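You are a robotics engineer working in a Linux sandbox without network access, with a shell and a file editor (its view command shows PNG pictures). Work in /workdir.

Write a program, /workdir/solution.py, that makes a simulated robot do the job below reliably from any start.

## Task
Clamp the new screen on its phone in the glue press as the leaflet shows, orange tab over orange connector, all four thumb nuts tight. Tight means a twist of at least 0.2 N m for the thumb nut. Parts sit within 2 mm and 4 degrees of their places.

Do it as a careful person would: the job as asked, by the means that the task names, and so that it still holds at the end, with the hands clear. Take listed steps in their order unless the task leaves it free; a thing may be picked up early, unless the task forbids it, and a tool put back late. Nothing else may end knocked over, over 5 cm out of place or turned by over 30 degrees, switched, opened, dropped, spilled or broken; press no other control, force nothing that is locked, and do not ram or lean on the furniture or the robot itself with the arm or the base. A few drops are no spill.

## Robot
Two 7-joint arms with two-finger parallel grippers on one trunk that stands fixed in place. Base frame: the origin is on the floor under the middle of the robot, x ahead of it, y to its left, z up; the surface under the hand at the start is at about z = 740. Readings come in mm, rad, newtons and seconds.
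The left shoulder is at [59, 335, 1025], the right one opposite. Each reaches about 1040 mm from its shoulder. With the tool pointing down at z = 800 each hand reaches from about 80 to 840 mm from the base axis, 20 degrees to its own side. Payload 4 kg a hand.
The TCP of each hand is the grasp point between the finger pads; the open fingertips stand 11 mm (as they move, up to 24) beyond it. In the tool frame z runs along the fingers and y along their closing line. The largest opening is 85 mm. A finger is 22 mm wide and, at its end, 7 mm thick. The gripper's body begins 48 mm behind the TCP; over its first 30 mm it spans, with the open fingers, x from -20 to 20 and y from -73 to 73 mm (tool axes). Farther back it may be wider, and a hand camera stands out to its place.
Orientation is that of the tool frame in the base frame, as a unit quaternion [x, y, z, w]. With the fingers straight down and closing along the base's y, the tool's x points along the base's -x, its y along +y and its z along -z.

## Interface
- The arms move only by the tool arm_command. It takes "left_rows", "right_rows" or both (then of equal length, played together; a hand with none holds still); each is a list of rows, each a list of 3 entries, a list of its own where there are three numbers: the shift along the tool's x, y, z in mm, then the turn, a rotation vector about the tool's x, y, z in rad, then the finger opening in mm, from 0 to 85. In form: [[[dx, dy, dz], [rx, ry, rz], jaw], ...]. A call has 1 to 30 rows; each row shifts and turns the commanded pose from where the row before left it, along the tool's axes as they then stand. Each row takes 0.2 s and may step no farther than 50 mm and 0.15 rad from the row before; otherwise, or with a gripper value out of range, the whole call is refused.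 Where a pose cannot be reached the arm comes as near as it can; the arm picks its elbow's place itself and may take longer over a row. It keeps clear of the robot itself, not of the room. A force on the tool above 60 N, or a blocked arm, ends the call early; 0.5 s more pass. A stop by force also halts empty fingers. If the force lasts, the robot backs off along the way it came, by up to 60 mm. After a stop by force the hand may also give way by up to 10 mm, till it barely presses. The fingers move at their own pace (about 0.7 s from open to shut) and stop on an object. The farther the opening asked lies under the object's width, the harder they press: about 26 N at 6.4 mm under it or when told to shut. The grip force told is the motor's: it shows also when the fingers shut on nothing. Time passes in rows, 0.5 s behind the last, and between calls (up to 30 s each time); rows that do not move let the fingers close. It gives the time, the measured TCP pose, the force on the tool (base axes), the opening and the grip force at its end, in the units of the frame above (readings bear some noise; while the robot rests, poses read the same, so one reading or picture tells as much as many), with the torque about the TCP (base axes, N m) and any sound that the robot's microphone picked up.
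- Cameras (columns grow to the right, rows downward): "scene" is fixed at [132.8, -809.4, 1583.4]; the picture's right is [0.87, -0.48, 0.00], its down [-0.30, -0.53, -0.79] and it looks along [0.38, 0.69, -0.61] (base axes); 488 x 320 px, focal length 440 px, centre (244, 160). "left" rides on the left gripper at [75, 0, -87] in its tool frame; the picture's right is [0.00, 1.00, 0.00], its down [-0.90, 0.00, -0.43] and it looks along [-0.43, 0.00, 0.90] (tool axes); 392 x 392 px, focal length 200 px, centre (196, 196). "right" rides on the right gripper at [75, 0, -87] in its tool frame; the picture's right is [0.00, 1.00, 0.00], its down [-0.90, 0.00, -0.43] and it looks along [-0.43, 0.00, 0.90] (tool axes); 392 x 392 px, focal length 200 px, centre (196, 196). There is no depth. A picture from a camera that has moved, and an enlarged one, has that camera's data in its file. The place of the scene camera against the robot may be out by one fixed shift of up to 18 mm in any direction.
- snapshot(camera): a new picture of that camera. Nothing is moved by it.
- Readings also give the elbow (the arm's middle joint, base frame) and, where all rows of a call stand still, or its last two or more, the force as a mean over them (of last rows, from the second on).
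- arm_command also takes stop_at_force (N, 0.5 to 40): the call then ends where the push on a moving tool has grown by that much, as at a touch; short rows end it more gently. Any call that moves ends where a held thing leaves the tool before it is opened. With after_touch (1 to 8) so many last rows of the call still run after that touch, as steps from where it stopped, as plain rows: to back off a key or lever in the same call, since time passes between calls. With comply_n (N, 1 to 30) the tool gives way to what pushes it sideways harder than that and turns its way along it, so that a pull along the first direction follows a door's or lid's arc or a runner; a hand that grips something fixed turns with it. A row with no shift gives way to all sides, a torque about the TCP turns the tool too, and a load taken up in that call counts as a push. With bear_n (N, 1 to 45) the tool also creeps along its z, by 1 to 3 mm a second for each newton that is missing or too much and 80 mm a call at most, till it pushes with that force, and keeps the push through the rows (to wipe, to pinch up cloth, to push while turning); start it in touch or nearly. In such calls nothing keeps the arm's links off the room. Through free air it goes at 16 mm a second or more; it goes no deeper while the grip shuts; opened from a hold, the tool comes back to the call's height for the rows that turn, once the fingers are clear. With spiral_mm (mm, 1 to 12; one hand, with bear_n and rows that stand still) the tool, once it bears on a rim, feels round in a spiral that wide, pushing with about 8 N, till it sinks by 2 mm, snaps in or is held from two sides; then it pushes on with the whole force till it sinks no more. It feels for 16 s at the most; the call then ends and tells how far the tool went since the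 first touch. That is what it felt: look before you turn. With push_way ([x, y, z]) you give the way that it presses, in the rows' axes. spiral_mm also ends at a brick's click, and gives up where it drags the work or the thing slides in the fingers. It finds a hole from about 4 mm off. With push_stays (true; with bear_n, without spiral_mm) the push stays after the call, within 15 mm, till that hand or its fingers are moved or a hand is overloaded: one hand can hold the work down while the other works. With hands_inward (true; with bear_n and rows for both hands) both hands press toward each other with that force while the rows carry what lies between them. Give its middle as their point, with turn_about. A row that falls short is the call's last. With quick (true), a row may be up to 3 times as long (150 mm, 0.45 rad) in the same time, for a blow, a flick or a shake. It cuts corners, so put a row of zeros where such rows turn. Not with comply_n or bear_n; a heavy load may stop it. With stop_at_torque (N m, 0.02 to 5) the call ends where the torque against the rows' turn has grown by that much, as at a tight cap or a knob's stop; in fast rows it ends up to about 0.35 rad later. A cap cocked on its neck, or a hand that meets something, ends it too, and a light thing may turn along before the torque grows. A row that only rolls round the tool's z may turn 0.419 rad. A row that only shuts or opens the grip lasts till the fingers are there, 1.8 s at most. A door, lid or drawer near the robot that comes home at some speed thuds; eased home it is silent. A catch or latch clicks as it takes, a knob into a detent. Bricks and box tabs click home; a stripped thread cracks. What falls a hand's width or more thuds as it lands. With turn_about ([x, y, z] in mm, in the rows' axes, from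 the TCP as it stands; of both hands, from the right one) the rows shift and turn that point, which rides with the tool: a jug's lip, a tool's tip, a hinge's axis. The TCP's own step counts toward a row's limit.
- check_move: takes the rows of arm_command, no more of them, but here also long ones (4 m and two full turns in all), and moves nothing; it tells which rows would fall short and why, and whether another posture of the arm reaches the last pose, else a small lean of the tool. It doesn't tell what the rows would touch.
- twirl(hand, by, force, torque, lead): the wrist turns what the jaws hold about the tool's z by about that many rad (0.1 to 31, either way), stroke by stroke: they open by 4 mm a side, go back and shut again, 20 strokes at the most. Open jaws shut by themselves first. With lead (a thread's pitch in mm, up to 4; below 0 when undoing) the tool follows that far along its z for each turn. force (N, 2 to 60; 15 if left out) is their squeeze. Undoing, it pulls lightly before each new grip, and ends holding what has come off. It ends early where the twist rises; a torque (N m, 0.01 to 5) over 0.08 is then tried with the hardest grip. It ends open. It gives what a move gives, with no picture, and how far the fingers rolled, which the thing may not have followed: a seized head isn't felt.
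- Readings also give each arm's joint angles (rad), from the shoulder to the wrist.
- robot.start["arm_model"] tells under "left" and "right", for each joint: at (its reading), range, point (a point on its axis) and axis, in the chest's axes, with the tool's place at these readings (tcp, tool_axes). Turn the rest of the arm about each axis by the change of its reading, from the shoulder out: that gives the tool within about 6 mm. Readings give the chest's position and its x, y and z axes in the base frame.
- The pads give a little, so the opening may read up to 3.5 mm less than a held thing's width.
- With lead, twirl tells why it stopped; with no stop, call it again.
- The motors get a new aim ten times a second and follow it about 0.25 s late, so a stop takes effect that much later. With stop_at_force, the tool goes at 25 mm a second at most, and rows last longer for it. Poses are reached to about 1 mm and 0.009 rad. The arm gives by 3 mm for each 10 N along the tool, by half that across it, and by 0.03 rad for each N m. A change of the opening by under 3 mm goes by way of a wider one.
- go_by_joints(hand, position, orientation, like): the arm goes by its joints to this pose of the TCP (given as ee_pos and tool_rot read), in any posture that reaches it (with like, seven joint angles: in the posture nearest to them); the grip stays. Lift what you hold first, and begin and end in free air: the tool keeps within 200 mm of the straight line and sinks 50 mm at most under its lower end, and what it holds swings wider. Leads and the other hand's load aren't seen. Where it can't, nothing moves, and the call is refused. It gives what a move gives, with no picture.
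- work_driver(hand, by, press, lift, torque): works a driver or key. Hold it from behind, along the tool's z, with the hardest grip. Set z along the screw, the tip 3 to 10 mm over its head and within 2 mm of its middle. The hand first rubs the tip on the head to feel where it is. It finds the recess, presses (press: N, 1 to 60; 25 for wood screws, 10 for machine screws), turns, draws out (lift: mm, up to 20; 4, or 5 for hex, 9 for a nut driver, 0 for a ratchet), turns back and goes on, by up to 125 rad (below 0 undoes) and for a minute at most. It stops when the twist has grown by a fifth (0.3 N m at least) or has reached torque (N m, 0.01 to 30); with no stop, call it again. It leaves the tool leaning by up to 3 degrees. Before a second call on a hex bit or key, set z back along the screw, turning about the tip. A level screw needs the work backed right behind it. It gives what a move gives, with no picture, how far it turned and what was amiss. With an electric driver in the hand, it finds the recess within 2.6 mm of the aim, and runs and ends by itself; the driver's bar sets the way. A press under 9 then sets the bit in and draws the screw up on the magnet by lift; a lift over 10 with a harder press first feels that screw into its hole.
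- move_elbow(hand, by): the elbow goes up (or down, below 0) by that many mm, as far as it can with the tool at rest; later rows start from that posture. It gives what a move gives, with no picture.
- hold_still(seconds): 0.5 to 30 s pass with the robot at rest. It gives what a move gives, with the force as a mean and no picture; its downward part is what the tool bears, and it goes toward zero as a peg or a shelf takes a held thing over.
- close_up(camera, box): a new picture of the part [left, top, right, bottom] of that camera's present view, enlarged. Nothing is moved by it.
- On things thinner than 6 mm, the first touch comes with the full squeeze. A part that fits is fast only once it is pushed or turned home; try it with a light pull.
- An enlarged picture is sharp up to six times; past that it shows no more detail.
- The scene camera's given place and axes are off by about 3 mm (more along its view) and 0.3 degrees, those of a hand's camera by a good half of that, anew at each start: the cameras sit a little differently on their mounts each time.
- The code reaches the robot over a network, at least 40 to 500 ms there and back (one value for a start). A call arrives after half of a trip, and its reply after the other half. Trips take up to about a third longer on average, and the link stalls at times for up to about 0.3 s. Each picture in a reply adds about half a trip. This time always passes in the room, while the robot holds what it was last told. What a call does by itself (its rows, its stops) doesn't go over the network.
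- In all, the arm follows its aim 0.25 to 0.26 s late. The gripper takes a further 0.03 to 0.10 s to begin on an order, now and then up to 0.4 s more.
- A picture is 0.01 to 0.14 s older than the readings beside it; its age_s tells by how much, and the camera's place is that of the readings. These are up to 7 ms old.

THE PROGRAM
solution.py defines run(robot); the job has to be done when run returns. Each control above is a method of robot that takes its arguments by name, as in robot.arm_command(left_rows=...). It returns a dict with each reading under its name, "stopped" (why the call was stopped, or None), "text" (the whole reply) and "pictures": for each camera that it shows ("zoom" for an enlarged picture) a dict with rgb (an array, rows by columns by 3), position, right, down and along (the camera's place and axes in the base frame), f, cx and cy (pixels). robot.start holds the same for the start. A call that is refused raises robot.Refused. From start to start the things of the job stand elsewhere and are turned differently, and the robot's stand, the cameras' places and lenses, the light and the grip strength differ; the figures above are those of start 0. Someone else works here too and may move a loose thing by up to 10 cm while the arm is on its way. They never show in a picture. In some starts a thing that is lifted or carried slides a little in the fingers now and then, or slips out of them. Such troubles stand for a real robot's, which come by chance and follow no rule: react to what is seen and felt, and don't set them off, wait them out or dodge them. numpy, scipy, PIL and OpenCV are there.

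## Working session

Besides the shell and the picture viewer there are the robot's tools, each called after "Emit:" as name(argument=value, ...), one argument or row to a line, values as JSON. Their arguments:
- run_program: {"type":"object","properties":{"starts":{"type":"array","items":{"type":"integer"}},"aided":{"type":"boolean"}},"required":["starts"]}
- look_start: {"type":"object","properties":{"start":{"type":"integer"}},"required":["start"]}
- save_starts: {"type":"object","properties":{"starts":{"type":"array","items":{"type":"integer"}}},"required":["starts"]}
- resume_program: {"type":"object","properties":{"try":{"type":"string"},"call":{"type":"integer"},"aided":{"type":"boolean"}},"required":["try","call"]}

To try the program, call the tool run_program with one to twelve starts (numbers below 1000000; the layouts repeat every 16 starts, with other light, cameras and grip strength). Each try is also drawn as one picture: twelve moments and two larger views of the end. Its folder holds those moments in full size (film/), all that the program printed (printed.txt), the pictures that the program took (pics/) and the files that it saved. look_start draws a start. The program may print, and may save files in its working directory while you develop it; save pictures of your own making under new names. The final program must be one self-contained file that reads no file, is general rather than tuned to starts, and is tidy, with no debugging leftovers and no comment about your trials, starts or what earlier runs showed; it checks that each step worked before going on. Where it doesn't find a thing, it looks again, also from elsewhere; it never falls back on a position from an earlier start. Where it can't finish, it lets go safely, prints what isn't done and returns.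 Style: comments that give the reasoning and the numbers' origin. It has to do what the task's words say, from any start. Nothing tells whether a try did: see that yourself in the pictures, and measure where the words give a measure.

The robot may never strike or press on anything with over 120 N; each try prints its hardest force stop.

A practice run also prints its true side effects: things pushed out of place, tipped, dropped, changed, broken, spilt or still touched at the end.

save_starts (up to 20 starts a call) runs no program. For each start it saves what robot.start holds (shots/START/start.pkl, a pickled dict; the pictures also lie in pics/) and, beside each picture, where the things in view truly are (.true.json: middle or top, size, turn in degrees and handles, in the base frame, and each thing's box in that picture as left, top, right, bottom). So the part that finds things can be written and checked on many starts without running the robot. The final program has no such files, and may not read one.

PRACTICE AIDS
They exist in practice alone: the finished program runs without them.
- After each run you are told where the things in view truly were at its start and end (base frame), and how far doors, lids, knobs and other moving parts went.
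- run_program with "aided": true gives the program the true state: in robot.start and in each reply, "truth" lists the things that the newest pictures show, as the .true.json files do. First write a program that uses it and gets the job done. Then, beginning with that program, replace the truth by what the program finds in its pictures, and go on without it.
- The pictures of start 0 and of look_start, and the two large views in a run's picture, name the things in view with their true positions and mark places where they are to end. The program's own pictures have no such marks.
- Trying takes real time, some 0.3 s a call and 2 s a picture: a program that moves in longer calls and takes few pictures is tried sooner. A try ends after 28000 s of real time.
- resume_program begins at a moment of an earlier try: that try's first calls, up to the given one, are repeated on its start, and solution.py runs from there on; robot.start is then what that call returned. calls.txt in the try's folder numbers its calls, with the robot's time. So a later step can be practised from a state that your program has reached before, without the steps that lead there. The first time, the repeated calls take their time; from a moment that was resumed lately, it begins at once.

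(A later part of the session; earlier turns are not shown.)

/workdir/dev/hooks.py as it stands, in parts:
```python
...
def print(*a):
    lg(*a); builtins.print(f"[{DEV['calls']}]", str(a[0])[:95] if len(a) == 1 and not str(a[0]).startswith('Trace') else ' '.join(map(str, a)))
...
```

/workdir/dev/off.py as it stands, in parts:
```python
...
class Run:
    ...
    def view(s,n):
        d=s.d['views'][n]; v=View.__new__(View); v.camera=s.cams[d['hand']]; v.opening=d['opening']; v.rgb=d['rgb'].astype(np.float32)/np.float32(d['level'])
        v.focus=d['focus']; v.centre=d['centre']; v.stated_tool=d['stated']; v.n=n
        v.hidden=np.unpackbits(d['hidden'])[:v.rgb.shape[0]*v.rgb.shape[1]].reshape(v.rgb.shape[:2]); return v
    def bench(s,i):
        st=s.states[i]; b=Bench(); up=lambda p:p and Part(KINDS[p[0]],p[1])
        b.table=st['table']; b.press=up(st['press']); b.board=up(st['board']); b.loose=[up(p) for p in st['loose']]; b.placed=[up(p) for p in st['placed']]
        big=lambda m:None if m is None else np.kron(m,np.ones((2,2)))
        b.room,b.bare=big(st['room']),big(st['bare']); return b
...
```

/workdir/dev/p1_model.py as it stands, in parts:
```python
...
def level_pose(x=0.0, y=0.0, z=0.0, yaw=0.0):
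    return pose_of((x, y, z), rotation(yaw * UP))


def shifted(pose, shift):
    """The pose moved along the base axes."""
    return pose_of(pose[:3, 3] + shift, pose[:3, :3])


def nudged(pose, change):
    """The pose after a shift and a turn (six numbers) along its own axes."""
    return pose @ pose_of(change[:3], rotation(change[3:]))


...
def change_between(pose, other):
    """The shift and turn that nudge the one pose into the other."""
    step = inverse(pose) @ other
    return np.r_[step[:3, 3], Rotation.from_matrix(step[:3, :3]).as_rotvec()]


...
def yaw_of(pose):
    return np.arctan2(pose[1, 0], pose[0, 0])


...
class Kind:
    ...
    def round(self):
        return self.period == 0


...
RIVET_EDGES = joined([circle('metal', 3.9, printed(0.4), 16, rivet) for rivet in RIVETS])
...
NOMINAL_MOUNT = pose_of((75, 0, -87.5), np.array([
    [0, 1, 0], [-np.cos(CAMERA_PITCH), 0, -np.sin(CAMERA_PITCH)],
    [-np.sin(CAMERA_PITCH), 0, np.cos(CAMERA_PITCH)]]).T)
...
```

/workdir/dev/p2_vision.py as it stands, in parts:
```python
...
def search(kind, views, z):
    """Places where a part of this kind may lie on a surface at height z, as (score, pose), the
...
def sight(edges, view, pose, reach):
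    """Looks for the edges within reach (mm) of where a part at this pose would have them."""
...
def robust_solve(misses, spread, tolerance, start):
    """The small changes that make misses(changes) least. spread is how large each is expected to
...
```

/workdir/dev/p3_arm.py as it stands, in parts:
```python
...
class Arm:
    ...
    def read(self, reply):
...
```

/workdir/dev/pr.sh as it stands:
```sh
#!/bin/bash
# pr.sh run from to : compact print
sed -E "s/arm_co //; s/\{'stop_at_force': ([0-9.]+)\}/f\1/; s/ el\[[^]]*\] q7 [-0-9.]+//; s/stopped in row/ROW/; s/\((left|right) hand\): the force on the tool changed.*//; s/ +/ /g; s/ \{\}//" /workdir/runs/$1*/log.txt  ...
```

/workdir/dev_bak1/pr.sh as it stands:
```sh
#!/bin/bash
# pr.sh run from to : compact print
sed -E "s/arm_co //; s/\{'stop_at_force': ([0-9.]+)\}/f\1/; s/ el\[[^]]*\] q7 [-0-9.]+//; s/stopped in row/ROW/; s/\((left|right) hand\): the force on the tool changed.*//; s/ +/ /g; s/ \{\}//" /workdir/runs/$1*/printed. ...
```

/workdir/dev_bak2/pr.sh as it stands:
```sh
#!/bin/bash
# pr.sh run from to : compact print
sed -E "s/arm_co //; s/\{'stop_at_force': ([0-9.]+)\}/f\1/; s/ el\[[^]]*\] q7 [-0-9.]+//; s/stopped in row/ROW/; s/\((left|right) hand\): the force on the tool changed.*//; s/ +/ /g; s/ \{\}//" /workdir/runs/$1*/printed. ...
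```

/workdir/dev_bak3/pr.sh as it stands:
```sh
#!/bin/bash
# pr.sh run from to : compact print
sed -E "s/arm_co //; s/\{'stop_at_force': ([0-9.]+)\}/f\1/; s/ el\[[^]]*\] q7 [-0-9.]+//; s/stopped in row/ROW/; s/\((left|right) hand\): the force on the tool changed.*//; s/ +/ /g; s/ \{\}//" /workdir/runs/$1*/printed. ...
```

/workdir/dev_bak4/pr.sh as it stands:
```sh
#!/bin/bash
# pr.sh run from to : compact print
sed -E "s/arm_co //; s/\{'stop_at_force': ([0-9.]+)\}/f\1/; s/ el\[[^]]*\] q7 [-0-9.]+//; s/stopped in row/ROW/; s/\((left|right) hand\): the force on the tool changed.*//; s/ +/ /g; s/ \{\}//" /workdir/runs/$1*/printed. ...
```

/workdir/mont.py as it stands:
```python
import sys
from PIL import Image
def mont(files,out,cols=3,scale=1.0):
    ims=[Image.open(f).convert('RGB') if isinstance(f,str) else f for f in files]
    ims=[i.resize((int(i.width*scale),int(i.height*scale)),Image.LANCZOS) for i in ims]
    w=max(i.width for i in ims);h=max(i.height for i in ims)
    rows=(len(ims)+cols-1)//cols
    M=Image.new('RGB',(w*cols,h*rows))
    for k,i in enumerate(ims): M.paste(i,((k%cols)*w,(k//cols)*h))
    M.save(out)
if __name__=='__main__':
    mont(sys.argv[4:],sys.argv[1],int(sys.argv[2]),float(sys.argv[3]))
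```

Emit:
run_program(
  starts=[32,33,35,36,37,38,39,40,43,44,45,46],
)

```text
start 32: the program ran to its end; ended at 1439 s after 897 calls; force stops 0; side effects: none; picture: runs/017_start32/film.png
truly, at the start (base frame, mm): phone mould middle [782.0, 179.0, 748.0], turned -89.0 degrees; open phone middle [640.0, 316.0, 757.0], turned -90.0 degrees; replacement screen middle [550.0, 316.0, 754.0], turned -90.0 degrees; pressure pad middle [549.0, 129.0, 744.0], turned 171.0 degrees; press plate middle [683.0, -119.0, 756.0], turned -100.0 degrees; rubber buffer middle [592.0, -8.0, 745.0], turned -31.0 degrees; rubber buffer middle [546.0, 4.0, 745.0], turned 49.0 degrees; rubber buffer middle [646.0, -223.0, 745.0], turned 11.0 degrees; rubber buffer middle [541.0, 57.0, 745.0], turned 112.0 degrees; thumb nut middle [477.0, 202.0, 747.0], turned 96.0 degrees; thumb nut middle [641.0, 201.0, 747.0], turned -168.0 degrees; thumb nut middle [487.0, -241.0, 747.0], turned 176.0 degrees; thumb nut middle [671.0, -4.0, 747.0], turned -110.0 degrees; screen parts board middle [640.0, 316.0, 746.0], turned -90.0 degrees
truly, at the end (base frame, mm): phone mould middle [675.0, 100.0, 757.0], turned -90.0 degrees; open phone middle [675.0, 99.0, 762.0], turned -90.0 degrees; replacement screen middle [675.0, 99.0, 766.0], turned -90.0 degrees; pressure pad middle [675.0, 100.0, 772.0], turned 90.0 degrees; press plate middle [675.0, 100.0, 793.0], turned -90.0 degrees; rubber buffer middle [629.0, 144.0, 790.0], turned -19.0 degrees; rubber buffer middle [721.0, 56.0, 790.0], turned 54.0 degrees; rubber buffer middle [722.0, 143.0, 790.0], turned 129.0 degrees; thumb nut middle [722.0, 144.0, 802.0], turned 159.0 degrees; thumb nut middle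 [628.0, 144.0, 802.0], turned 11.0 degrees; thumb nut middle [628.0, 56.0, 802.0], turned -105.0 degrees; thumb nut middle [722.0, 56.0, 802.0], turned -80.0 degrees; screen parts board middle [640.0, 316.0, 746.0], turned -90.0 degrees; loan phone middle [728.0, -425.0, 814.0], turned -90.0 degrees
[109] screen off [ 0.22 -2.79] 4.0
[124] astray 7.1 [-0.02 -2.85  4.09]
[190] astray 3.4 [ 0.34 -0.04  3.02]
[247] astray 1.1 [-0.43 -0.79 -0.16]
[320] astray 1.8 [ 1.1  -0.44  0.68]
[523] set the nuts on the studs: the thumb nut is no longer where it was
[897] The screen is clamped on its phone, with all four thumb nuts tight.
[897] END call 897 t 1438 real 1879

start 33: the program ran to its end; ended at 1777 s after 973 calls; force stops 0; side effects: none; picture: runs/017_start33/film.png
truly, at the start (base frame, mm): phone mould middle [702.0, 378.0, 751.0], turned 98.0 degrees; open phone middle [582.0, 383.0, 757.0], turned -81.0 degrees; replacement screen middle [493.0, 369.0, 754.0], turned -81.0 degrees; pressure pad middle [481.0, 99.0, 744.0], turned -24.0 degrees; press plate middle [679.0, -14.0, 756.0], turned 94.0 degrees; rubber buffer middle [453.0, 212.0, 745.0], turned 87.0 degrees; rubber buffer middle [557.0, -171.0, 745.0], turned 116.0 degrees; rubber buffer middle [715.0, -140.0, 745.0], turned 29.0 degrees; rubber buffer middle [605.0, -129.0, 745.0], turned 14.0 degrees; thumb nut middle [478.0, -189.0, 747.0], turned 26.0 degrees; thumb nut middle [714.0, 178.0, 747.0], turned -127.0 degrees; thumb nut middle [557.0, -103.0, 747.0], turned -16.0 degrees; thumb nut middle [490.0, -91.0, 747.0], turned -177.0 degrees; screen parts board middle [582.0, 383.0, 746.0], turned -81.0 degrees; loan phone middle [678.0, -375.0, 814.0], turned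 -90.0 degrees; loan phone middle [774.0, -375.0, 814.0], turned -90.0 degrees
truly, at the end (base frame, mm): phone mould middle [625.0, 150.0, 757.0], turned 90.0 degrees; open phone middle [625.0, 150.0, 762.0], turned -90.0 degrees; replacement screen middle [625.0, 150.0, 766.0], turned -90.0 degrees; pressure pad middle [625.0, 150.0, 772.0], turned -90.0 degrees; press plate middle [626.0, 149.0, 793.0], turned 90.0 degrees; rubber buffer middle [671.0, 194.0, 790.0], turned 102.0 degrees; rubber buffer middle [579.0, 194.0, 790.0], turned 145.0 degrees; rubber buffer middle [579.0, 106.0, 790.0], turned 127.0 degrees; rubber buffer middle [672.0, 106.0, 790.0], turned 41.0 degrees; thumb nut middle [578.0, 106.0, 802.0], turned 147.0 degrees; thumb nut middle [672.0, 194.0, 802.0], turned 84.0 degrees; thumb nut middle [578.0, 194.0, 802.0], turned 88.0 degrees; thumb nut middle [672.0, 106.0, 802.0], turned -70.0 degrees; screen parts board middle [582.0, 383.0, 746.0], turned -81.0 degrees; loan phone middle [678.0, -375.0, 814.0], turned -90.0 degrees; charging adapter middle [690.0, -530.0, 752.0], turned -90.0 degrees
[164] screen off [0.68 0.62] 1.3
[170] astray 3.1 [0.98 1.15 1.5 ]
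[230] astray 1.4 [0.62 0.15 0.85]
[337] astray 1.0 [ 0.41 -0.56  0.25]
[973] The screen is clamped on its phone, with all four thumb nuts tight.
[973] END call 973 t 1777 real 2251

start 35: the program ran to its end; ended at 1846 s after 1008 calls; force stops 0; side effects: none; picture: runs/017_start35/film.png
truly, at the start (base frame, mm): phone mould middle [698.0, 438.0, 750.0], turned -176.0 degrees; open phone middle [557.0, 364.0, 757.0], turned -95.0 degrees; replacement screen middle [467.0, 372.0, 754.0], turned -95.0 degrees; pressure pad middle [493.0, 178.0, 744.0], turned -132.0 degrees; press plate middle [723.0, -200.0, 756.0], turned -69.0 degrees; rubber buffer middle [531.0, -52.0, 745.0], turned -17.0 degrees; rubber buffer middle [437.0, -216.0, 745.0], turned 77.0 degrees; rubber buffer middle [614.0, -39.0, 745.0], turned -69.0 degrees; thumb nut middle [733.0, 77.0, 747.0], turned -4.0 degrees; thumb nut middle [701.0, -22.0, 747.0], turned -49.0 degrees; thumb nut middle [584.0, -121.0, 747.0], turned -145.0 degrees; thumb nut middle [538.0, -176.0, 747.0], turned -47.0 degrees; screen parts board middle [557.0, 364.0, 746.0], turned -95.0 degrees
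truly, at the end (base frame, mm): phone mould middle [625.0, 100.0, 757.0], turned 90.0 degrees; open phone middle [624.0, 100.0, 762.0], turned -90.0 degrees; replacement screen middle [624.0, 101.0, 766.0], turned -90.0 degrees; pressure pad middle [624.0, 101.0, 772.0], turned -90.0 degrees; press plate middle [625.0, 100.0, 793.0], turned -90.0 degrees; rubber buffer middle [672.0, 143.0, 790.0], turned -85.0 degrees; rubber buffer middle [671.0, 55.0, 790.0], turned -47.0 degrees; thumb nut middle [578.0, 56.0, 802.0], turned -118.0 degrees; thumb nut middle [578.0, 144.0, 802.0], turned 173.0 degrees; thumb nut middle [672.0, 144.0, 802.0], turned -14.0 degrees; thumb nut middle [672.0, 56.0, 802.0], turned 17.0 degrees; screen parts board middle [557.0, 364.0, 746.0], turned -95.0 degrees; loan phone middle [678.0, -425.0, 814.0], turned -90.0 degrees; loan phone middle [726.0, -425.0, 814.0], turned -90.0 degrees; charging adapter middle [690.0, -580.0, 752.0], turned -90.0 degrees
[86] put the phone into the mould: the left arm was stopped in row 7 (left hand): the held thing lef
[98] put the phone into the mould: no phone is found
[158] lay the screen on the phone: the screen is not in the fingers
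[174] astray 10.3 [-2.6   8.64  1.16]
[241] astray 1.0 [0.85 0.16 0.24]
[390] put the buffers on the studs: the rubber buffer does not go into its place
[501] put the buffers on the studs: the rubber buffer is no longer where it was
[1008] The screen is clamped on its phone, with all four thumb nuts tight.
[1008] END call 1008 t 1846 real 2362

start 36: the program ran to its end; ended at 1329 s after 696 calls; force stops 0; side effects: none; picture: runs/017_start36/film.png
truly, at the start (base frame, mm): phone mould middle [678.0, 367.0, 750.0], turned -105.0 degrees; open phone middle [595.0, 254.0, 757.0], turned -75.0 degrees; replacement screen middle [508.0, 230.0, 754.0], turned -75.0 degrees; pressure pad middle [448.0, -70.0, 744.0], turned 92.0 degrees; press plate middle [617.0, -174.0, 756.0], turned -89.0 degrees; rubber buffer middle [449.0, -216.0, 745.0], turned -180.0 degrees; rubber buffer middle [723.0, -179.0, 745.0], turned 147.0 degrees; rubber buffer middle [477.0, 30.0, 745.0], turned 31.0 degrees; rubber buffer middle [704.0, 38.0, 745.0], turned -74.0 degrees; thumb nut middle [728.0, 83.0, 747.0], turned -121.0 degrees; thumb nut middle [469.0, -281.0, 747.0], turned -111.0 degrees; thumb nut middle [512.0, -26.0, 747.0], turned -167.0 degrees; thumb nut middle [522.0, -288.0, 747.0], turned -157.0 degrees; screen parts board middle [595.0, 254.0, 746.0], turned -75.0 degrees; loan phone middle [678.0, -475.0, 814.0], turned -90.0 degrees; loan phone middle [726.0, -475.0, 814.0], turned -90.0 degrees
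truly, at the end (base frame, mm): phone mould middle [625.0, 50.0, 757.0], turned -90.0 degrees; open phone middle [625.0, 50.0, 762.0], turned -90.0 degrees; replacement screen middle [625.0, 50.0, 766.0], turned -90.0 degrees; pressure pad middle [625.0, 50.0, 772.0], turned 90.0 degrees; press plate middle [625.0, 50.0, 793.0], turned -90.0 degrees; rubber buffer middle [671.0, 94.0, 790.0], turned 166.0 degrees; rubber buffer middle [578.0, 94.0, 790.0], turned 41.0 degrees; rubber buffer middle [579.0, 6.0, 790.0], turned -97.0 degrees; thumb nut middle [672.0, 6.0, 802.0], turned 103.0 degrees; thumb nut middle [672.0, 94.0, 802.0], turned -78.0 degrees; screen parts board middle [595.0, 254.0, 746.0], turned -75.0 degrees; loan phone middle [678.0, -475.0, 814.0], turned -90.0 degrees; loan phone middle [726.0, -475.0, 814.0], turned -90.0 degrees; charging adapter middle [690.0, -630.0, 752.0], turned -90.0 degrees
[98] screen off [-1.66 -1.09] 1.0
[104] astray 3.1 [-1.76 -1.26  0.92]
[154] astray 0.4 [ 0.05 -0.21  0.15]
[186] put the plate on the studs: the press plate has been moved
[696] The screen is clamped on its phone, with all four thumb nuts tight.
[696] END call 696 t 1329 real 1742

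start 37: the program ran to its end; ended at 2019 s after 1178 calls; force stops 0; side effects: none; picture: runs/017_start37/film.png
truly, at the start (base frame, mm): phone mould middle [770.0, 280.0, 751.0], turned -114.0 degrees; open phone middle [668.0, 286.0, 757.0], turned -79.0 degrees; replacement screen middle [580.0, 268.0, 754.0], turned -79.0 degrees; pressure pad middle [600.0, -16.0, 744.0], turned 69.0 degrees; press plate middle [668.0, -163.0, 756.0], turned -94.0 degrees; rubber buffer middle [811.0, 60.0, 745.0], turned -70.0 degrees; rubber buffer middle [574.0, -212.0, 745.0], turned -81.0 degrees; rubber buffer middle [608.0, 125.0, 745.0], turned -24.0 degrees; rubber buffer middle [527.0, -193.0, 745.0], turned -35.0 degrees; thumb nut middle [775.0, -211.0, 747.0], turned -156.0 degrees; thumb nut middle [554.0, -110.0, 747.0], turned -58.0 degrees; thumb nut middle [560.0, -256.0, 747.0], turned 23.0 degrees; thumb nut middle [672.0, -299.0, 747.0], turned 100.0 degrees; screen parts board middle [668.0, 286.0, 746.0], turned -79.0 degrees; loan phone middle [778.0, -475.0, 814.0], turned -90.0 degrees
truly, at the end (base frame, mm): phone mould middle [725.0, 50.0, 757.0], turned -90.0 degrees; open phone middle [725.0, 50.0, 762.0], turned -90.0 degrees; replacement screen middle [724.0, 49.0, 766.0], turned -90.0 degrees; pressure pad middle [724.0, 50.0, 772.0], turned 90.0 degrees; press plate middle [725.0, 51.0, 793.0], turned -90.0 degrees; rubber buffer middle [772.0, 6.0, 790.0], turned -19.0 degrees; rubber buffer middle [678.0, 6.0, 790.0], turned -173.0 degrees; rubber buffer middle [772.0, 94.0, 790.0], turned -29.0 degrees; rubber buffer middle [678.0, 94.0, 790.0], turned -53.0 degrees; thumb nut middle [772.0, 6.0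, 802.0], turned -35.0 degrees; thumb nut middle [772.0, 94.0, 802.0], turned 18.0 degrees; thumb nut middle [678.0, 94.0, 802.0], turned 171.0 degrees; thumb nut middle [678.0, 6.0, 802.0], turned -163.0 degrees; screen parts board middle [668.0, 286.0, 746.0], turned -79.0 degrees
[109] screen off [-1.04 -0.75] 1.1
[118] astray 3.0 [-1.07 -1.44  1.17]
[181] astray 1.0 [ 0.13  0.88 -0.11]
[430] set the nuts on the studs: the right arm was stopped in row 7 (right hand): the held thing left
[1178] The screen is clamped on its phone, with all four thumb nuts tight.
[1178] END call 1178 t 2019 real 2629

start 38: the program ran to its end; ended at 1518 s after 768 calls; force stops 0; side effects: none; picture: runs/017_start38/film.png
truly, at the start (base frame, mm): phone mould middle [706.0, 247.0, 751.0], turned 110.0 degrees; open phone middle [605.0, 304.0, 757.0], turned -96.0 degrees; replacement screen middle [515.0, 313.0, 754.0], turned -96.0 degrees; pressure pad middle [463.0, 108.0, 744.0], turned 112.0 degrees; press plate middle [645.0, -181.0, 756.0], turned -59.0 degrees; rubber buffer middle [622.0, 152.0, 745.0], turned 132.0 degrees; rubber buffer middle [492.0, -157.0, 745.0], turned -47.0 degrees; rubber buffer middle [760.0, -110.0, 745.0], turned -156.0 degrees; rubber buffer middle [449.0, -292.0, 745.0], turned 151.0 degrees; thumb nut middle [753.0, -10.0, 747.0], turned 162.0 degrees; thumb nut middle [753.0, 56.0, 747.0], turned 124.0 degrees; thumb nut middle [475.0, -29.0, 747.0], turned -96.0 degrees; thumb nut middle [527.0, -245.0, 747.0], turned 25.0 degrees; screen parts board middle [605.0, 304.0, 746.0], turned -96.0 degrees
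truly, at the end (base frame, mm): phone mould middle [625.0, 50.0, 757.0], turned 90.0 degrees; open phone middle [625.0, 50.0, 762.0], turned -90.0 degrees; replacement screen middle [625.0, 50.0, 766.0], turned -90.0 degrees; pressure pad middle [625.0, 49.0, 772.0], turned 90.0 degrees; press plate middle [625.0, 51.0, 793.0], turned -90.0 degrees; rubber buffer middle [671.0, 93.0, 790.0], turned -160.0 degrees; rubber buffer middle [578.0, 5.0, 790.0], turned -89.0 degrees; thumb nut middle [672.0, 94.0, 802.0], turned 11.0 degrees; thumb nut middle [672.0, 6.0, 802.0], turned 118.0 degrees; screen parts board middle [605.0, 304.0, 746.0], turned -96.0 degrees; loan phone middle [678.0, -475.0, 814.0], turned -90.0 degrees; loan phone middle [726.0, -475.0, 814.0], turned -90.0 degrees
[108] screen off [-0.08  0.42] 1.0
[113] astray 1.3 [-0.31  0.58 -0.6 ]
[210] astray 1.6 [-0.31  0.92 -0.55]
[768] The screen is clamped on its phone, with all four thumb nuts tight.
[768] END call 768 t 1518 real 1888

start 39: the program ran to its end; ended at 1969 s after 1381 calls; force stops 0; side effects: none; picture: runs/017_start39/film.png
truly, at the start (base frame, mm): phone mould middle [739.0, 438.0, 750.0], turned -105.0 degrees; open phone middle [653.0, 348.0, 757.0], turned -94.0 degrees; replacement screen middle [563.0, 355.0, 754.0], turned -94.0 degrees; pressure pad middle [574.0, 181.0, 744.0], turned -86.0 degrees; press plate middle [779.0, -98.0, 756.0], turned 7.0 degrees; rubber buffer middle [740.0, 215.0, 745.0], turned 140.0 degrees; rubber buffer middle [672.0, -129.0, 745.0], turned -100.0 degrees; rubber buffer middle [622.0, -222.0, 745.0], turned -167.0 degrees; rubber buffer middle [581.0, -31.0, 745.0], turned 112.0 degrees; thumb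 nut middle [526.0, -167.0, 747.0], turned 87.0 degrees; thumb nut middle [757.0, 38.0, 747.0], turned 104.0 degrees; thumb nut middle [531.0, 25.0, 747.0], turned 179.0 degrees; thumb nut middle [757.0, -264.0, 747.0], turned 17.0 degrees; screen parts board middle [653.0, 348.0, 746.0], turned -94.0 degrees
truly, at the end (base frame, mm): phone mould middle [675.0, 100.0, 757.0], turned -90.0 degrees; open phone middle [675.0, 99.0, 762.0], turned -90.0 degrees; replacement screen middle [675.0, 100.0, 766.0], turned -90.0 degrees; pressure pad middle [674.0, 99.0, 772.0], turned -90.0 degrees; press plate middle [676.0, 100.0, 793.0], turned 90.0 degrees; rubber buffer middle [722.0, 143.0, 790.0], turned -171.0 degrees; rubber buffer middle [628.0, 56.0, 790.0], turned -80.0 degrees; rubber buffer middle [629.0, 144.0, 790.0], turned 172.0 degrees; rubber buffer middle [722.0, 55.0, 790.0], turned 83.0 degrees; thumb nut middle [628.0, 144.0, 802.0], turned -145.0 degrees; thumb nut middle [628.0, 56.0, 802.0], turned -156.0 degrees; thumb nut middle [722.0, 144.0, 802.0], turned -105.0 degrees; thumb nut middle [722.0, 56.0, 802.0], turned 118.0 degrees; screen parts board middle [653.0, 348.0, 746.0], turned -94.0 degrees; loan phone middle [728.0, -425.0, 814.0], turned -90.0 degrees
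[103] screen off [-0.73  0.41] 0.2
[111] astray 3.1 [ 0.51  1.58 -1.35]
[214] astray 2.8 [ 0.72  1.15 -1.37]
[293] astray 3.2 [ 0.54  1.56 -1.41]
[389] astray 3.2 [ 0.43  1.69 -1.35]
[448] astray 3.2 [ 0.51  1.73 -1.29]
[516] lay the screen on the phone: the screen does not drop into the phone
[532] astray 2.7 [ 1.02  1.2  -1.05]
[597] astray 2.5 [ 0.95  1.02 -1.05]
[813] put the buffers on the studs: the rubber buffer does not go into its place
[1381] The screen is clamped on its phone, with all four thumb nuts tight.
[1381] END call 1381 t 1969 real 2428

start 40: the program ran to its end; ended at 1372 s after 701 calls; force stops 0; side effects: none; picture: runs/017_start40/film.png
truly, at the start (base frame, mm): phone mould middle [727.0, 323.0, 749.0], turned -14.0 degrees; open phone middle [552.0, 275.0, 757.0], turned -91.0 degrees; replacement screen middle [462.0, 276.0, 754.0], turned -91.0 degrees; pressure pad middle [532.0, -97.0, 744.0], turned -23.0 degrees; press plate middle [686.0, -183.0, 756.0], turned 96.0 degrees; rubber buffer middle [549.0, 77.0, 745.0], turned -99.0 degrees; rubber buffer middle [722.0, -35.0, 745.0], turned -161.0 degrees; rubber buffer middle [453.0, 41.0, 745.0], turned 132.0 degrees; rubber buffer middle [600.0, -288.0, 745.0], turned -109.0 degrees; thumb nut middle [478.0, -241.0, 747.0], turned -42.0 degrees; thumb nut middle [499.0, -174.0, 747.0], turned -104.0 degrees; thumb nut middle [653.0, -51.0, 747.0], turned -62.0 degrees; thumb nut middle [508.0, 24.0, 747.0], turned -41.0 degrees; screen parts board middle [552.0, 275.0, 746.0], turned -91.0 degrees; loan phone middle [678.0, -475.0, 814.0], turned -90.0 degrees; loan phone middle [726.0, -475.0, 814.0], turned -90.0 degrees
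truly, at the end (base frame, mm): phone mould middle [625.0, 50.0, 757.0], turned -90.0 degrees; open phone middle [625.0, 49.0, 762.0], turned -90.0 degrees; replacement screen middle [625.0, 50.0, 766.0], turned -90.0 degrees; pressure pad middle [625.0, 49.0, 772.0], turned -90.0 degrees; press plate middle [625.0, 50.0, 793.0], turned 90.0 degrees; rubber buffer middle [672.0, 93.0, 790.0], turned -121.0 degrees; rubber buffer middle [579.0, 94.0, 790.0], turned -46.0 degrees; rubber buffer middle [672.0, 6.0, 790.0], turned 89.0 degrees; thumb nut middle [672.0, 6.0, 802.0], turned 76.0 degrees; thumb nut middle [578.0, 94.0, 802.0], turned 16.0 degrees; thumb nut middle [578.0, 6.0, 802.0], turned 160.0 degrees; thumb nut middle [672.0, 94.0, 802.0], turned 54.0 degrees; screen parts board middle [552.0, 275.0, 746.0], turned -91.0 degrees; loan phone middle [678.0, -475.0, 814.0], turned -90.0 degrees; loan phone middle [726.0, -475.0, 814.0], turned -90.0 degrees
[90] screen off [-1.69 -0.3 ] -0.1
[95] astray 2.1 [-1.63 -1.01  0.22]
[160] astray 1.2 [ 1.09 -0.03 -0.15]
[701] The screen is clamped on its phone, with all four thumb nuts tight.
[701] END call 701 t 1372 real 1821

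start 43: the program ran to its end; ended at 1492 s after 757 calls; force stops 0; side effects: none; picture: runs/017_start43/film.png
truly, at the start (base frame, mm): phone mould middle [689.0, 293.0, 751.0], turned 84.0 degrees; open phone middle [581.0, 307.0, 757.0], turned -82.0 degrees; replacement screen middle [492.0, 295.0, 754.0], turned -82.0 degrees; pressure pad middle [487.0, -15.0, 744.0], turned -37.0 degrees; press plate middle [667.0, -181.0, 756.0], turned -96.0 degrees; rubber buffer middle [506.0, -295.0, 745.0], turned -6.0 degrees; rubber buffer middle [550.0, 143.0, 745.0], turned -99.0 degrees; rubber buffer middle [741.0, 1.0, 745.0], turned 16.0 degrees; rubber buffer middle [458.0, -203.0, 745.0], turned 164.0 degrees; thumb nut middle [434.0, 155.0, 747.0], turned 176.0 degrees; thumb nut middle [536.0, -236.0, 747.0], turned -136.0 degrees; thumb nut middle [560.0, -167.0, 747.0], turned 2.0 degrees; screen parts board middle [581.0, 307.0, 746.0], turned -82.0 degrees; loan phone middle [678.0, -475.0, 814.0], turned -90.0 degrees; loan phone middle [726.0, -475.0, 814.0], turned -90.0 degrees
truly, at the end (base frame, mm): phone mould middle [625.0, 50.0, 757.0], turned 90.0 degrees; open phone middle [625.0, 50.0, 762.0], turned -90.0 degrees; replacement screen middle [625.0, 50.0, 766.0], turned -90.0 degrees; pressure pad middle [625.0, 50.0, 772.0], turned -90.0 degrees; press plate middle [624.0, 51.0, 793.0], turned -90.0 degrees; rubber buffer middle [672.0, 94.0, 790.0], turned -78.0 degrees; thumb nut middle [672.0, 94.0, 802.0], turned -111.0 degrees; thumb nut middle [672.0, 6.0, 802.0], turned -39.0 degrees; thumb nut middle [578.0, 94.0, 802.0], turned -3.0 degrees; thumb nut middle [578.0, 6.0, 802.0], turned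 127.0 degrees; screen parts board middle [581.0, 307.0, 746.0], turned -82.0 degrees; loan phone middle [678.0, -475.0, 814.0], turned -90.0 degrees; loan phone middle [726.0, -475.0, 814.0], turned -90.0 degrees
[91] screen off [-0.01 -0.37] -1.3
[96] astray 2.0 [-0.3  -0.86 -0.97]
[154] astray 1.4 [ 0.28 -0.7  -0.59]
[164] lay the pad on the screen: the pressure pad is no longer where it was
[757] The screen is clamped on its phone, with all four thumb nuts tight.
[757] END call 757 t 1492 real 1881

start 44: the program ran to its end; ended at 1347 s after 777 calls; force stops 0; side effects: none; picture: runs/017_start44/film.png
truly, at the start (base frame, mm): phone mould middle [722.0, 374.0, 751.0], turned -138.0 degrees; open phone middle [626.0, 304.0, 757.0], turned -70.0 degrees; replacement screen middle [542.0, 273.0, 754.0], turned -70.0 degrees; pressure pad middle [745.0, -72.0, 744.0], turned 95.0 degrees; press plate middle [801.0, -253.0, 756.0], turned -11.0 degrees; rubber buffer middle [491.0, -75.0, 745.0], turned 0.0 degrees; rubber buffer middle [558.0, -72.0, 745.0], turned 58.0 degrees; rubber buffer middle [508.0, 28.0, 745.0], turned -29.0 degrees; rubber buffer middle [673.0, -90.0, 745.0], turned 47.0 degrees; thumb nut middle [590.0, -188.0, 747.0], turned -69.0 degrees; thumb nut middle [583.0, 50.0, 747.0], turned -111.0 degrees; thumb nut middle [771.0, 33.0, 747.0], turned -104.0 degrees; thumb nut middle [532.0, -120.0, 747.0], turned 98.0 degrees; loan phone middle [728.0, -425.0, 814.0], turned -90.0 degrees; screen parts board middle [626.0, 304.0, 746.0], turned -70.0 degrees; loan phone middle [776.0, -425.0, 814.0], turned -90.0 degrees
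truly, at the end (base frame, mm): phone mould middle [675.0, 100.0, 757.0], turned -90.0 degrees; open phone middle [675.0, 100.0, 762.0], turned -90.0 degrees; replacement screen middle [675.0, 100.0, 766.0], turned -90.0 degrees; pressure pad middle [674.0, 100.0, 772.0], turned 90.0 degrees; press plate middle [676.0, 101.0, 793.0], turned 90.0 degrees; rubber buffer middle [628.0, 57.0, 790.0], turned -26.0 degrees; rubber buffer middle [628.0, 145.0, 790.0], turned 97.0 degrees; rubber buffer middle [722.0, 145.0, 790.0], turned -39.0 degrees; thumb nut middle [628.0, 144.0, 802.0], turned 57.0 degrees; thumb nut middle [722.0, 144.0, 802.0], turned -29.0 degrees; thumb nut middle [628.0, 56.0, 802.0], turned 22.0 degrees; thumb nut middle [722.0, 56.0, 802.0], turned -156.0 degrees; screen parts board middle [626.0, 304.0, 746.0], turned -70.0 degrees; loan phone middle [728.0, -425.0, 814.0], turned -90.0 degrees
[100] screen off [1.42 0.55] -1.0
[109] astray 2.2 [ 1.08  0.75 -0.88]
[180] astray 1.8 [-0.58 -0.9   0.64]
[241] put the buffers on the studs: the rubber buffer has been moved
[777] The screen is clamped on its phone, with all four thumb nuts tight.
[777] END call 777 t 1347 real 1846

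start 45: the program ran to its end; ended at 1275 s after 777 calls; force stops 0; side effects: none; picture: runs/017_start45/film.png
truly, at the start (base frame, mm): phone mould middle [619.0, 405.0, 750.0], turned -46.0 degrees; open phone middle [504.0, 316.0, 757.0], turned -93.0 degrees; replacement screen middle [414.0, 320.0, 754.0], turned -93.0 degrees; pressure pad middle [387.0, -54.0, 744.0], turned -137.0 degrees; press plate middle [590.0, -137.0, 756.0], turned 76.0 degrees; rubber buffer middle [344.0, 58.0, 745.0], turned -68.0 degrees; rubber buffer middle [534.0, -268.0, 745.0], turned 19.0 degrees; rubber buffer middle [481.0, -91.0, 745.0], turned -34.0 degrees; rubber buffer middle [443.0, -304.0, 745.0], turned -164.0 degrees; thumb nut middle [353.0, -224.0, 747.0], turned 105.0 degrees; thumb nut middle [390.0, -273.0, 747.0], turned 81.0 degrees; thumb nut middle [476.0, -241.0, 747.0], turned 37.0 degrees; thumb nut middle [417.0, -196.0, 747.0], turned -116.0 degrees; loan phone middle [578.0, -475.0, 814.0], turned -90.0 degrees; loan phone middle [626.0, -475.0, 814.0], turned -90.0 degrees; screen parts board middle [504.0, 316.0, 746.0], turned -93.0 degrees
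truly, at the end (base frame, mm): phone mould middle [525.0, 50.0, 757.0], turned -90.0 degrees; open phone middle [525.0, 50.0, 762.0], turned -90.0 degrees; replacement screen middle [525.0, 50.0, 766.0], turned -90.0 degrees; pressure pad middle [526.0, 49.0, 772.0], turned -90.0 degrees; press plate middle [526.0, 50.0, 793.0], turned 90.0 degrees; rubber buffer middle [478.0, 94.0, 790.0], turned 5.0 degrees; rubber buffer middle [479.0, 6.0, 790.0], turned -82.0 degrees; rubber buffer middle [571.0, 94.0, 790.0], turned -165.0 degrees; thumb nut middle [478.0, 94.0, 802.0], turned -135.0 degrees; thumb nut middle [572.0, 94.0, 802.0], turned 170.0 degrees; thumb nut middle [572.0, 6.0, 802.0], turned 90.0 degrees; thumb nut middle [478.0, 6.0, 802.0], turned -14.0 degrees; screen parts board middle [504.0, 316.0, 746.0], turned -93.0 degrees; loan phone middle [578.0, -475.0, 814.0], turned -90.0 degrees; loan phone middle [626.0, -475.0, 814.0], turned -90.0 degrees; loan phone middle [674.0, -475.0, 814.0], turned -90.0 degrees
[47] put the mould into the press: the left arm was stopped in row 9 (left hand): the held thing lef
[126] screen off [-0.26 -0.58] 0.1
[137] astray 1.1 [-0.31  0.17 -0.76]
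[358] put the buffers on the studs: the rubber buffer does not go into its place
[417] set the nuts on the studs: the thumb nut has been moved
[777] The screen is clamped on its phone, with all four thumb nuts tight.
[777] END call 777 t 1275 real 1772

start 46: the program ran to its end; ended at 1246 s after 619 calls; force stops 0; side effects: none; picture: runs/017_start46/film.png
truly, at the start (base frame, mm): phone mould middle [746.0, 389.0, 749.0], turned 22.0 degrees; open phone middle [601.0, 307.0, 757.0], turned -83.0 degrees; replacement screen middle [511.0, 297.0, 754.0], turned -83.0 degrees; pressure pad middle [736.0, 53.0, 744.0], turned 87.0 degrees; press plate middle [680.0, -162.0, 756.0], turned 80.0 degrees; rubber buffer middle [480.0, -137.0, 745.0], turned -121.0 degrees; rubber buffer middle [433.0, 64.0, 745.0], turned -35.0 degrees; rubber buffer middle [440.0, -181.0, 745.0], turned 46.0 degrees; rubber buffer middle [438.0, -326.0, 745.0], turned -2.0 degrees; thumb nut middle [602.0, 170.0, 747.0], turned 134.0 degrees; thumb nut middle [494.0, 21.0, 747.0], turned -39.0 degrees; thumb nut middle [496.0, -78.0, 747.0], turned -37.0 degrees; thumb nut middle [603.0, -306.0, 747.0], turned 142.0 degrees; screen parts board middle [601.0, 307.0, 746.0], turned -83.0 degrees
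truly, at the end (base frame, mm): phone mould middle [625.0, 50.0, 757.0], turned -90.0 degrees; open phone middle [625.0, 50.0, 762.0], turned -90.0 degrees; replacement screen middle [625.0, 50.0, 766.0], turned -90.0 degrees; pressure pad middle [626.0, 50.0, 772.0], turned 90.0 degrees; press plate middle [625.0, 51.0, 793.0], turned 90.0 degrees; rubber buffer middle [672.0, 94.0, 790.0], turned -87.0 degrees; rubber buffer middle [578.0, 94.0, 790.0], turned -90.0 degrees; thumb nut middle [672.0, 94.0, 802.0], turned -153.0 degrees; thumb nut middle [578.0, 94.0, 802.0], turned 48.0 degrees; thumb nut middle [578.0, 6.0, 802.0], turned 117.0 degrees; thumb nut middle [672.0, 6.0, 802.0], turned -89.0 degrees; screen parts board middle [601.0, 307.0, 746.0], turned -83.0 degrees
[87] screen off [-0.43  0.07] -0.6
[99] astray 1.8 [ 0.27  1.02 -0.69]
[619] The screen is clamped on its phone, with all four thumb nuts tight.
[619] END call 619 t 1246 real 1622
```

```bash
cd /workdir; sh() { a=$(grep -n "#$2 " runs/$1/log.txt | head -1 | cut -d: -f1); b=$(grep -n "#$3 " runs/$1/log.txt | head -1 | cut -d: -f1); bash dev/pr.sh $1 $a $b 150 | sed -E 's/ T\[[^]]*\]//'; }; sh 017_start45 285 358 | awk '/ f3 p/{last=$0; n++; next} {if(n){print "   (settle x" n ") " last; n=0} print}' | cut -c1-130
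```

```text
(no output)
```

```bash
cd /workdir; cat > dev/lg.py <<'E'
"""lg.py run from_call to_call [width]: compact log; runs of settle moves are folded"""
import sys,re,glob
f=glob.glob(f'/workdir/runs/{sys.argv[1]}*/log.txt')[0]; a,b=int(sys.argv[2]),int(sys.argv[3]); w=int(sys.argv[4]) if len(sys.argv)>4 else 125
cur=0; n=0; last=''
for l in open(f):
    m=re.match(r'\s+#(\d+)',l)
    if m: cur=int(m[1])
    if not a<=cur<=b: continue
    l=l.strip().replace('arm_co ','').replace(' {}','')
    l=re.sub(r"\{'stop_at_force': ([0-9.]+)\}",lambda m:'f'+m[1][:4],l); l=re.sub(r" el\[[^]]*\] q7 [-0-9.]+",'',l); l=re.sub(r"'push_way': \[[^]]*\]",'',l)
    l=l.replace('stopped in row','ROW'); l=re.sub(r"\((left|right) hand\): the force on the tool changed.*",'',l); l=re.sub(r' t[0-9.]+ ',' ',l,1)
    if 'T' not in sys.argv[5:]: l=re.sub(r" T\[[^]]*\]",'',l)
    l=re.sub(' +',' ',l)
    if re.search(r' n1 f3 p',l): n+=1; last=l; continue
    if n: print(f'(settle x{n})',last[:w]); n=0
    print(l[:w])
E
grep "^==" runs/017_start45/log.txt | sed -n 7,13p; python3 dev/lg.py 017_start45 300 358
```

```text
== 5 make room round the press call 165 t 294 real 519 cpu 75
== 6 put the plate on the studs call 165 t 294 real 519 cpu 75
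== 7 put the buffers on the studs call 191 t 329 real 568 cpu 80
== 8 put the buffers on the studs call 210 t 359 real 615 cpu 84
== 9 put the buffers on the studs call 231 t 388 real 659 cpu 88
== 10 put the buffers on the studs call 267 t 434 real 716 cpu 91
== 10 put the buffers on the studs call 374 t 546 real 875 cpu 100
(settle x1) #300 r n1 f3 p[478.2 4.8 820.3] w16.7 g24.3 F[-1.9 2.2 -1.2]
#301 r n4 f3.0 p[478.1 4.9 819.5] w16.7 g24.7 F[-0.1 0.8 -0.6] ROW 4 
#302 r n1 f6.0 p[478. 5. 821.4] w16.7 g24.9 F[-1.8 1.8 -1.5]
fit rubber buffer v[303] [478.69 5.69 796.12] yaw -81.12 tilt [0.19 0.18] share 1.00 moved [-0.01 -0.01 -0.01]
#304 r n1 f6.0 p[477.9 5. 821.5] w16.7 g25.0 F[-1.3 1. -0.2]
#305 r n4 f3.0 p[477.9 5. 818.5] w16.7 g25.3 F[-0.5 0.6 -0.1]
#306 r n9 f6 p[478.1 5.2 817.3] w16.7 g24.5 F[0.4 0.4 0.1] ROW 5 
#307 r n1 f6.0 p[478.2 5.1 819.5] w16.7 g24.2 F[-0.2 0.5 -0.1]
fit rubber buffer v[308] [478.69 5.81 794.25] yaw -81.17 tilt [0.13 0.26] share 1.00 moved [ 0.01 -0. -0. ]
#309 r n1 f6.0 p[477.4 4.4 819.2] w16.7 g25.2 F[0.8 0.3 0.5]
#310 r n4 f3.0 p[477.9 4.7 817.2] w16.7 g25.1 F[1. 0.9 0.1] ROW 4 
#311 r n1 f6.0 p[477.7 4.5 819.5] w16.7 g25.0 F[-0.5 0. -1.3]
fit rubber buffer v[312] [478.24 5.64 794.11] yaw -81.16 tilt [-0.16 -0.11] share 1.00 moved [-0. -0. -0.01]
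#313 r n1 f6.0 p[478.1 4.8 819.5] w16.7 g24.7 F[-1.8 0.4 0.2]
#314 r n4 f3.0 p[478.1 4.8 817.3] w16.7 g24.7 F[-0.1 0. 0.6] ROW 4 
#315 r n1 f6.0 p[477.8 5. 819.5] w16.7 g25.2 F[-0.1 1. -0.7]
fit rubber buffer v[316] [478.6 5.92 794.03] yaw -81.16 tilt [-0.1 -0.09] share 1.00 moved [ 0.01 -0.01 -0.01]
#317 r n1 f6.0 p[477.8 4.9 819.5] w16.7 g24.5 F[-1.6 1.5 0.1]
(settle x15) #332 r n1 f3 p[477.4 4.6 819.8] w16.7 g25.2 F[-1.3 3.5 0.4]
#333 r n4 f3.0 p[477.6 4.6 818.3] w16.7 g25.3 F[-2.6 2.9 2.2]
#334 r n8 f6 p[477.7 4.8 817.4] w16.7 g24.6 F[-2.8 2.2 -0.2] ROW 4 
#335 r n1 f6.0 p[477.7 4.6 818.1] w16.7 g25.0 F[-1.6 4. -2.8]
fit rubber buffer v[336] [478.31 5.47 792.79] yaw -81.08 tilt [-0.09 0. ] share 1.00 moved [-0.01 -0.02 -0.01]
#337 r n1 f6.0 p[477.7 4.7 818.3] w16.7 g24.1 F[-1.1 1.9 -0.8]
(settle x8) #345 r n1 f3 p[477.9 5.3 818.4] w16.7 g24.7 F[-1.1 -1. 0. ]
#346 r n4 f3.0 p[478.1 5.6 817.3] w16.7 g24.9 F[-0.3 0.8 0.3] ROW 4 
#347 r n1 f6.0 p[478.2 5. 819.3] w16.7 g25.1 F[-1.4 -0.1 -0.1]
fit rubber buffer v[348] [478.64 5.8 793.9 ] yaw -81.12 tilt [0.12 0.15] share 1.00 moved [0.01 0. 0. ]
#349 r n1 f6.0 p[478.2 5.1 819.3] w16.7 g24.9 F[-2.8 -1.3 0.4]
#350 r n4 f3.0 p[478.1 5.2 819.1] w16.7 g24.7 F[-1.2 0.3 -0.5] ROW 3 
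#351 r n1 f6.0 p[478.1 5.3 820.3] w16.7 g24.7 F[-2.1 0.8 -2.6]
fit rubber buffer v[352] [478.77 6.04 795.15] yaw -81.10 tilt [0.25 0.23] share 1.00 moved [-0.01 0. 0.01]
#353 r n1 f6.0 p[478. 5.3 820.5] w16.7 g24.8 F[-1.3 -0.2 -0.6]
(settle x1) #354 r n1 f3 p[477.4 4.6 820.6] w16.7 g25.0 F[-0.2 1.3 -0.3]
#355 r n4 f3.0 p[477.7 4.9 817.3] w16.7 g24.3 F[ 0.3 -0.1 1.8]
#356 r n8 f6 p[477.7 4.9 817.3] w16.7 g24.5 F[0.2 1.3 1. ] ROW 4 
#357 r n1 f6.0 p[477.5 4.7 819.2] w16.7 g24.7 F[-0.6 -0.8 -0.2]
fit rubber buffer v[358] [478.37 5.75 793.78] yaw -81.15 tilt [0.07 0.16] share 1.00 moved [0. 0. 0.01]
TROUBLE the rubber buffer does not go into its place call 358
put the buffers on the studs: the rubber buffer does not go into its place/workdir/dev/lg.py:11: DeprecationWarning: 'count' is passed as positional argument
  l=l.replace('stopped in row','ROW'); l=re.sub(r"\((left|right) hand\): the force on the tool changed.*",'',l); l=re.sub(r' t[0-9.]+ ',' ',l,1)
```

```bash
cd /workdir; sed -i "s/l=re.sub(r' t\[0-9.\]+ ',' ',l,1)/l=re.sub(r' t[0-9.]+ ',' ',l,count=1)/" dev/lg.py; cat > /tmp/a.py <<'E'
exec(open('/workdir/dev/off.py').read().split("if __name__")[0])
import glob
for n in sorted(glob.glob('/workdir/runs/017*')):
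    r=Run(n.split('/')[-1]); b=r.bench(1); P=b.press.pose
    true=np.round(P[:2,3]/25)*25
    ls=[l for l in r.log if l['kind']=='press' and len(l['views'])==1][:6]
    out=[]
    for hand in ('right','left'):
        cam=r.cams[hand]; m0=cam.mount.copy()
        sg=[sight(RIVET_EDGES,r.view(l['views'][0]),P,1.5) for l in ls if r.d['views'][l['views'][0]]['hand']==hand]
        rms0=np.sqrt(np.mean(np.minimum(np.concatenate([s.misses(P) for s in sg])**2,1)))
        def misses(c):
            cam.mount=nudged(NOMINAL_MOUNT,c[4:]); pose=shifted(P,c[:3])@level_pose(yaw=c[3])
            return np.concatenate([s.misses(pose) for s in sg])
        c=robust_solve(misses,np.r_[5,5,0.01,0.03,1.5,1.5,1.5,.004,.004,.004],0.25,np.zeros(10))
        rms=np.sqrt(np.mean(np.minimum(misses(c)**2,1)))
        out.append(f'{hand[0]} {P[:2,3]+c[:2]-true} bias {cam.bias} rms {rms0:.2f}>{rms:.2f}')
    print(n[-2:],'joint',P[:2,3]-true,'z %.2f'%(P[2,3]-752),'yaw %.2f'%(np.degrees(yaw_of(P))+90),' | '.join(out))
E
python3 /tmp/a.py
```

```text
32 joint [-0.03  0.19] z -0.14 yaw -0.09 r [0.12 0.39] bias [-0.17  0.34  0.26] rms 0.50>0.44 | l [-0.07  0.26] bias [-1.05 -0.59  0.11] rms 0.35>0.33
33 joint [ 0.09 -0.06] z -0.26 yaw 0.05 r [ 0.16 -0.09] bias [-0.08  0.46  0.32] rms 0.34>0.33 | l [-0.05  0.01] bias [-1.14  0.01  0.1 ] rms 0.36>0.33
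35 joint [ 0.04 -0.11] z 0.03 yaw -0.20 r [ 0.03 -0.04] bias [0.55 0.1  0.31] rms 0.39>0.36 | l [-0.01 -0.26] bias [-0.17  1.32  0.27] rms 0.38>0.36
36 joint [-0.1   0.04] z -0.18 yaw 0.07 r [-0.2   0.08] bias [ 0.32 -0.38  0.21] rms 0.39>0.36 | l [-0.21 -0.16] bias [ 0.89  0.46 -0.03] rms 0.46>0.41
37 joint [0.15 0.24] z -0.27 yaw -0.08 r [-0.02  0.03] bias [-0.32  0.19  0.25] rms 0.43>0.30 | l [-0.15  0.06] bias [-0.77 -0.57  0.13] rms 0.48>0.36
38 joint [-0.08 -0.39] z -0.36 yaw 0.03 r [-0.01  0.07] bias [ 0.44 -0.39  0.2 ] rms 0.53>0.33 | l [-0.08  0.25] bias [ 0.48  0.39 -0.09] rms 0.63>0.29
39 joint [-0.15 -0.05] z -0.16 yaw -0.14 r [-0.06 -0.13] bias [-0.36  0.03  0.12] rms 0.38>0.38 | l [-0.27  0.02] bias [-0.54 -0.9  -0.02] rms 0.43>0.40
40 joint [ 0.25 -0.22] z -0.07 yaw -0.15 r [ 0.1  -0.11] bias [-0.35 -0.05  0.28] rms 0.36>0.32 | l [ 0.1  -0.18] bias [-0.1  -1.04  0.05] rms 0.41>0.36
43 joint [-0.12  0.  ] z -0.07 yaw -0.00 r [-0.13  0.22] bias [-0.47  0.52  0.27] rms 0.48>0.43 | l [-0.1   0.22] bias [-1.02 -0.81  0.13] rms 0.44>0.38
44 joint [-0.09  0.15] z -0.06 yaw 0.08 r [-0.07  0.03] bias [ 0.24 -0.05  0.05] rms 0.38>0.31 | l [-0.35  0.21] bias [-0.05  0.83  0.07] rms 0.45>0.34
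45 joint [ 0.02 -0.15] z -0.16 yaw 0.12 r [-0.07 -0.06] bias [-0.45 -0.2   0.31] rms 0.35>0.33 | l [0.11 0.06] bias [-0.12 -1.27  0.01] rms 0.40>0.36
46 joint [0.32 0.18] z -0.19 yaw -0.03 r [0.33 0.16] bias [0.54 0.42 0.19] rms 0.45>0.42 | l [0.26 0.25] bias [-0.63  0.88  0.15] rms 0.40>0.38
```

```bash
cd /workdir; cat > /tmp/a.py <<'E'
exec(open('/workdir/dev/off.py').read().split("if __name__")[0])
import glob
for n in ('38','45','37'):
    r=Run('017_start'+n)
    for i,h in enumerate(('left','right')):
        S=np.array(r.cams[h].shifts); print(n,h,len(S),'median',np.median(S,0),'std',S.std(0),'bias at calibration',r.states[1]['arms'][i]['cam']['bias'])
        if n=='38': print(S[:14].T)
    for i,h in enumerate(('left','right')): print('  mount',change_between(NOMINAL_MOUNT,r.cams[h].mount)*[1,1,1,1e3,1e3,1e3])
E
python3 /tmp/a.py
```

```text
38 left 47 median [ 0.48  0.39 -0.09] std [0.36 0.41 0.35] bias at calibration [0.56 1.18 0.16]
[[ 0.21  0.36  0.34  0.77  0.77  1.19  0.8   0.35  0.08  0.31  0.65  0.37  0.28  0.5 ]
 [ 0.97  1.29  1.29  1.29  1.06  1.86  0.43  0.87  0.66  0.63 -0.35  0.38  0.39 -0.08]
 [ 0.11 -0.09  0.01  0.21  0.33  1.05  0.04  0.91 -0.74  0.14  0.03 -0.55 -0.04 -0.35]]
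38 right 40 median [ 0.44 -0.39  0.2 ] std [0.33 0.4  0.37] bias at calibration [ 0.4  -0.06  0.01]
[[ 0.39  0.42  0.41  0.66 -0.08  0.18 -0.03  0.32 -1.    0.09 -0.02  0.32  0.31  0.46]
 [-0.37 -0.   -0.01 -0.24 -0.12  0.17 -0.92 -0.34 -0.04  0.36 -0.29 -1.09 -0.57 -0.42]
 [-0.13  0.06 -0.03  0.07 -0.08  0.36 -0.51  0.38 -1.01  0.29  0.21  0.47  0.43  0.09]]
  mount [ 0.72  1.54  4.08 -1.05  1.73  1.4 ]
  mount [-0.57  0.41  0.57  0.14 -0.07  4.26]
45 left 51 median [-0.12 -1.27  0.01] std [0.2  0.37 0.23] bias at calibration [-0.11 -1.09  0.04]
45 right 68 median [-0.45 -0.2   0.31] std [0.19 0.28 0.29] bias at calibration [-0.51 -0.11  0.28]
  mount [ 0.45  1.15  0.89 -2.04 -2.11 -2.29]
  mount [-0.62 -1.47  0.51  0.78  0.17  0.21]
37 left 66 median [-0.77 -0.57  0.13] std [0.27 0.39 0.38] bias at calibration [-0.94 -0.54  0.01]
37 right 41 median [-0.32  0.19  0.25] std [0.44 0.43 0.31] bias at calibration [-0.58 -0.27  0.02]
  mount [-0.34  0.95  0.4   0.59  1.48  1.08]
  mount [1.13 0.28 0.89 3.19 1.85 0.17]
```

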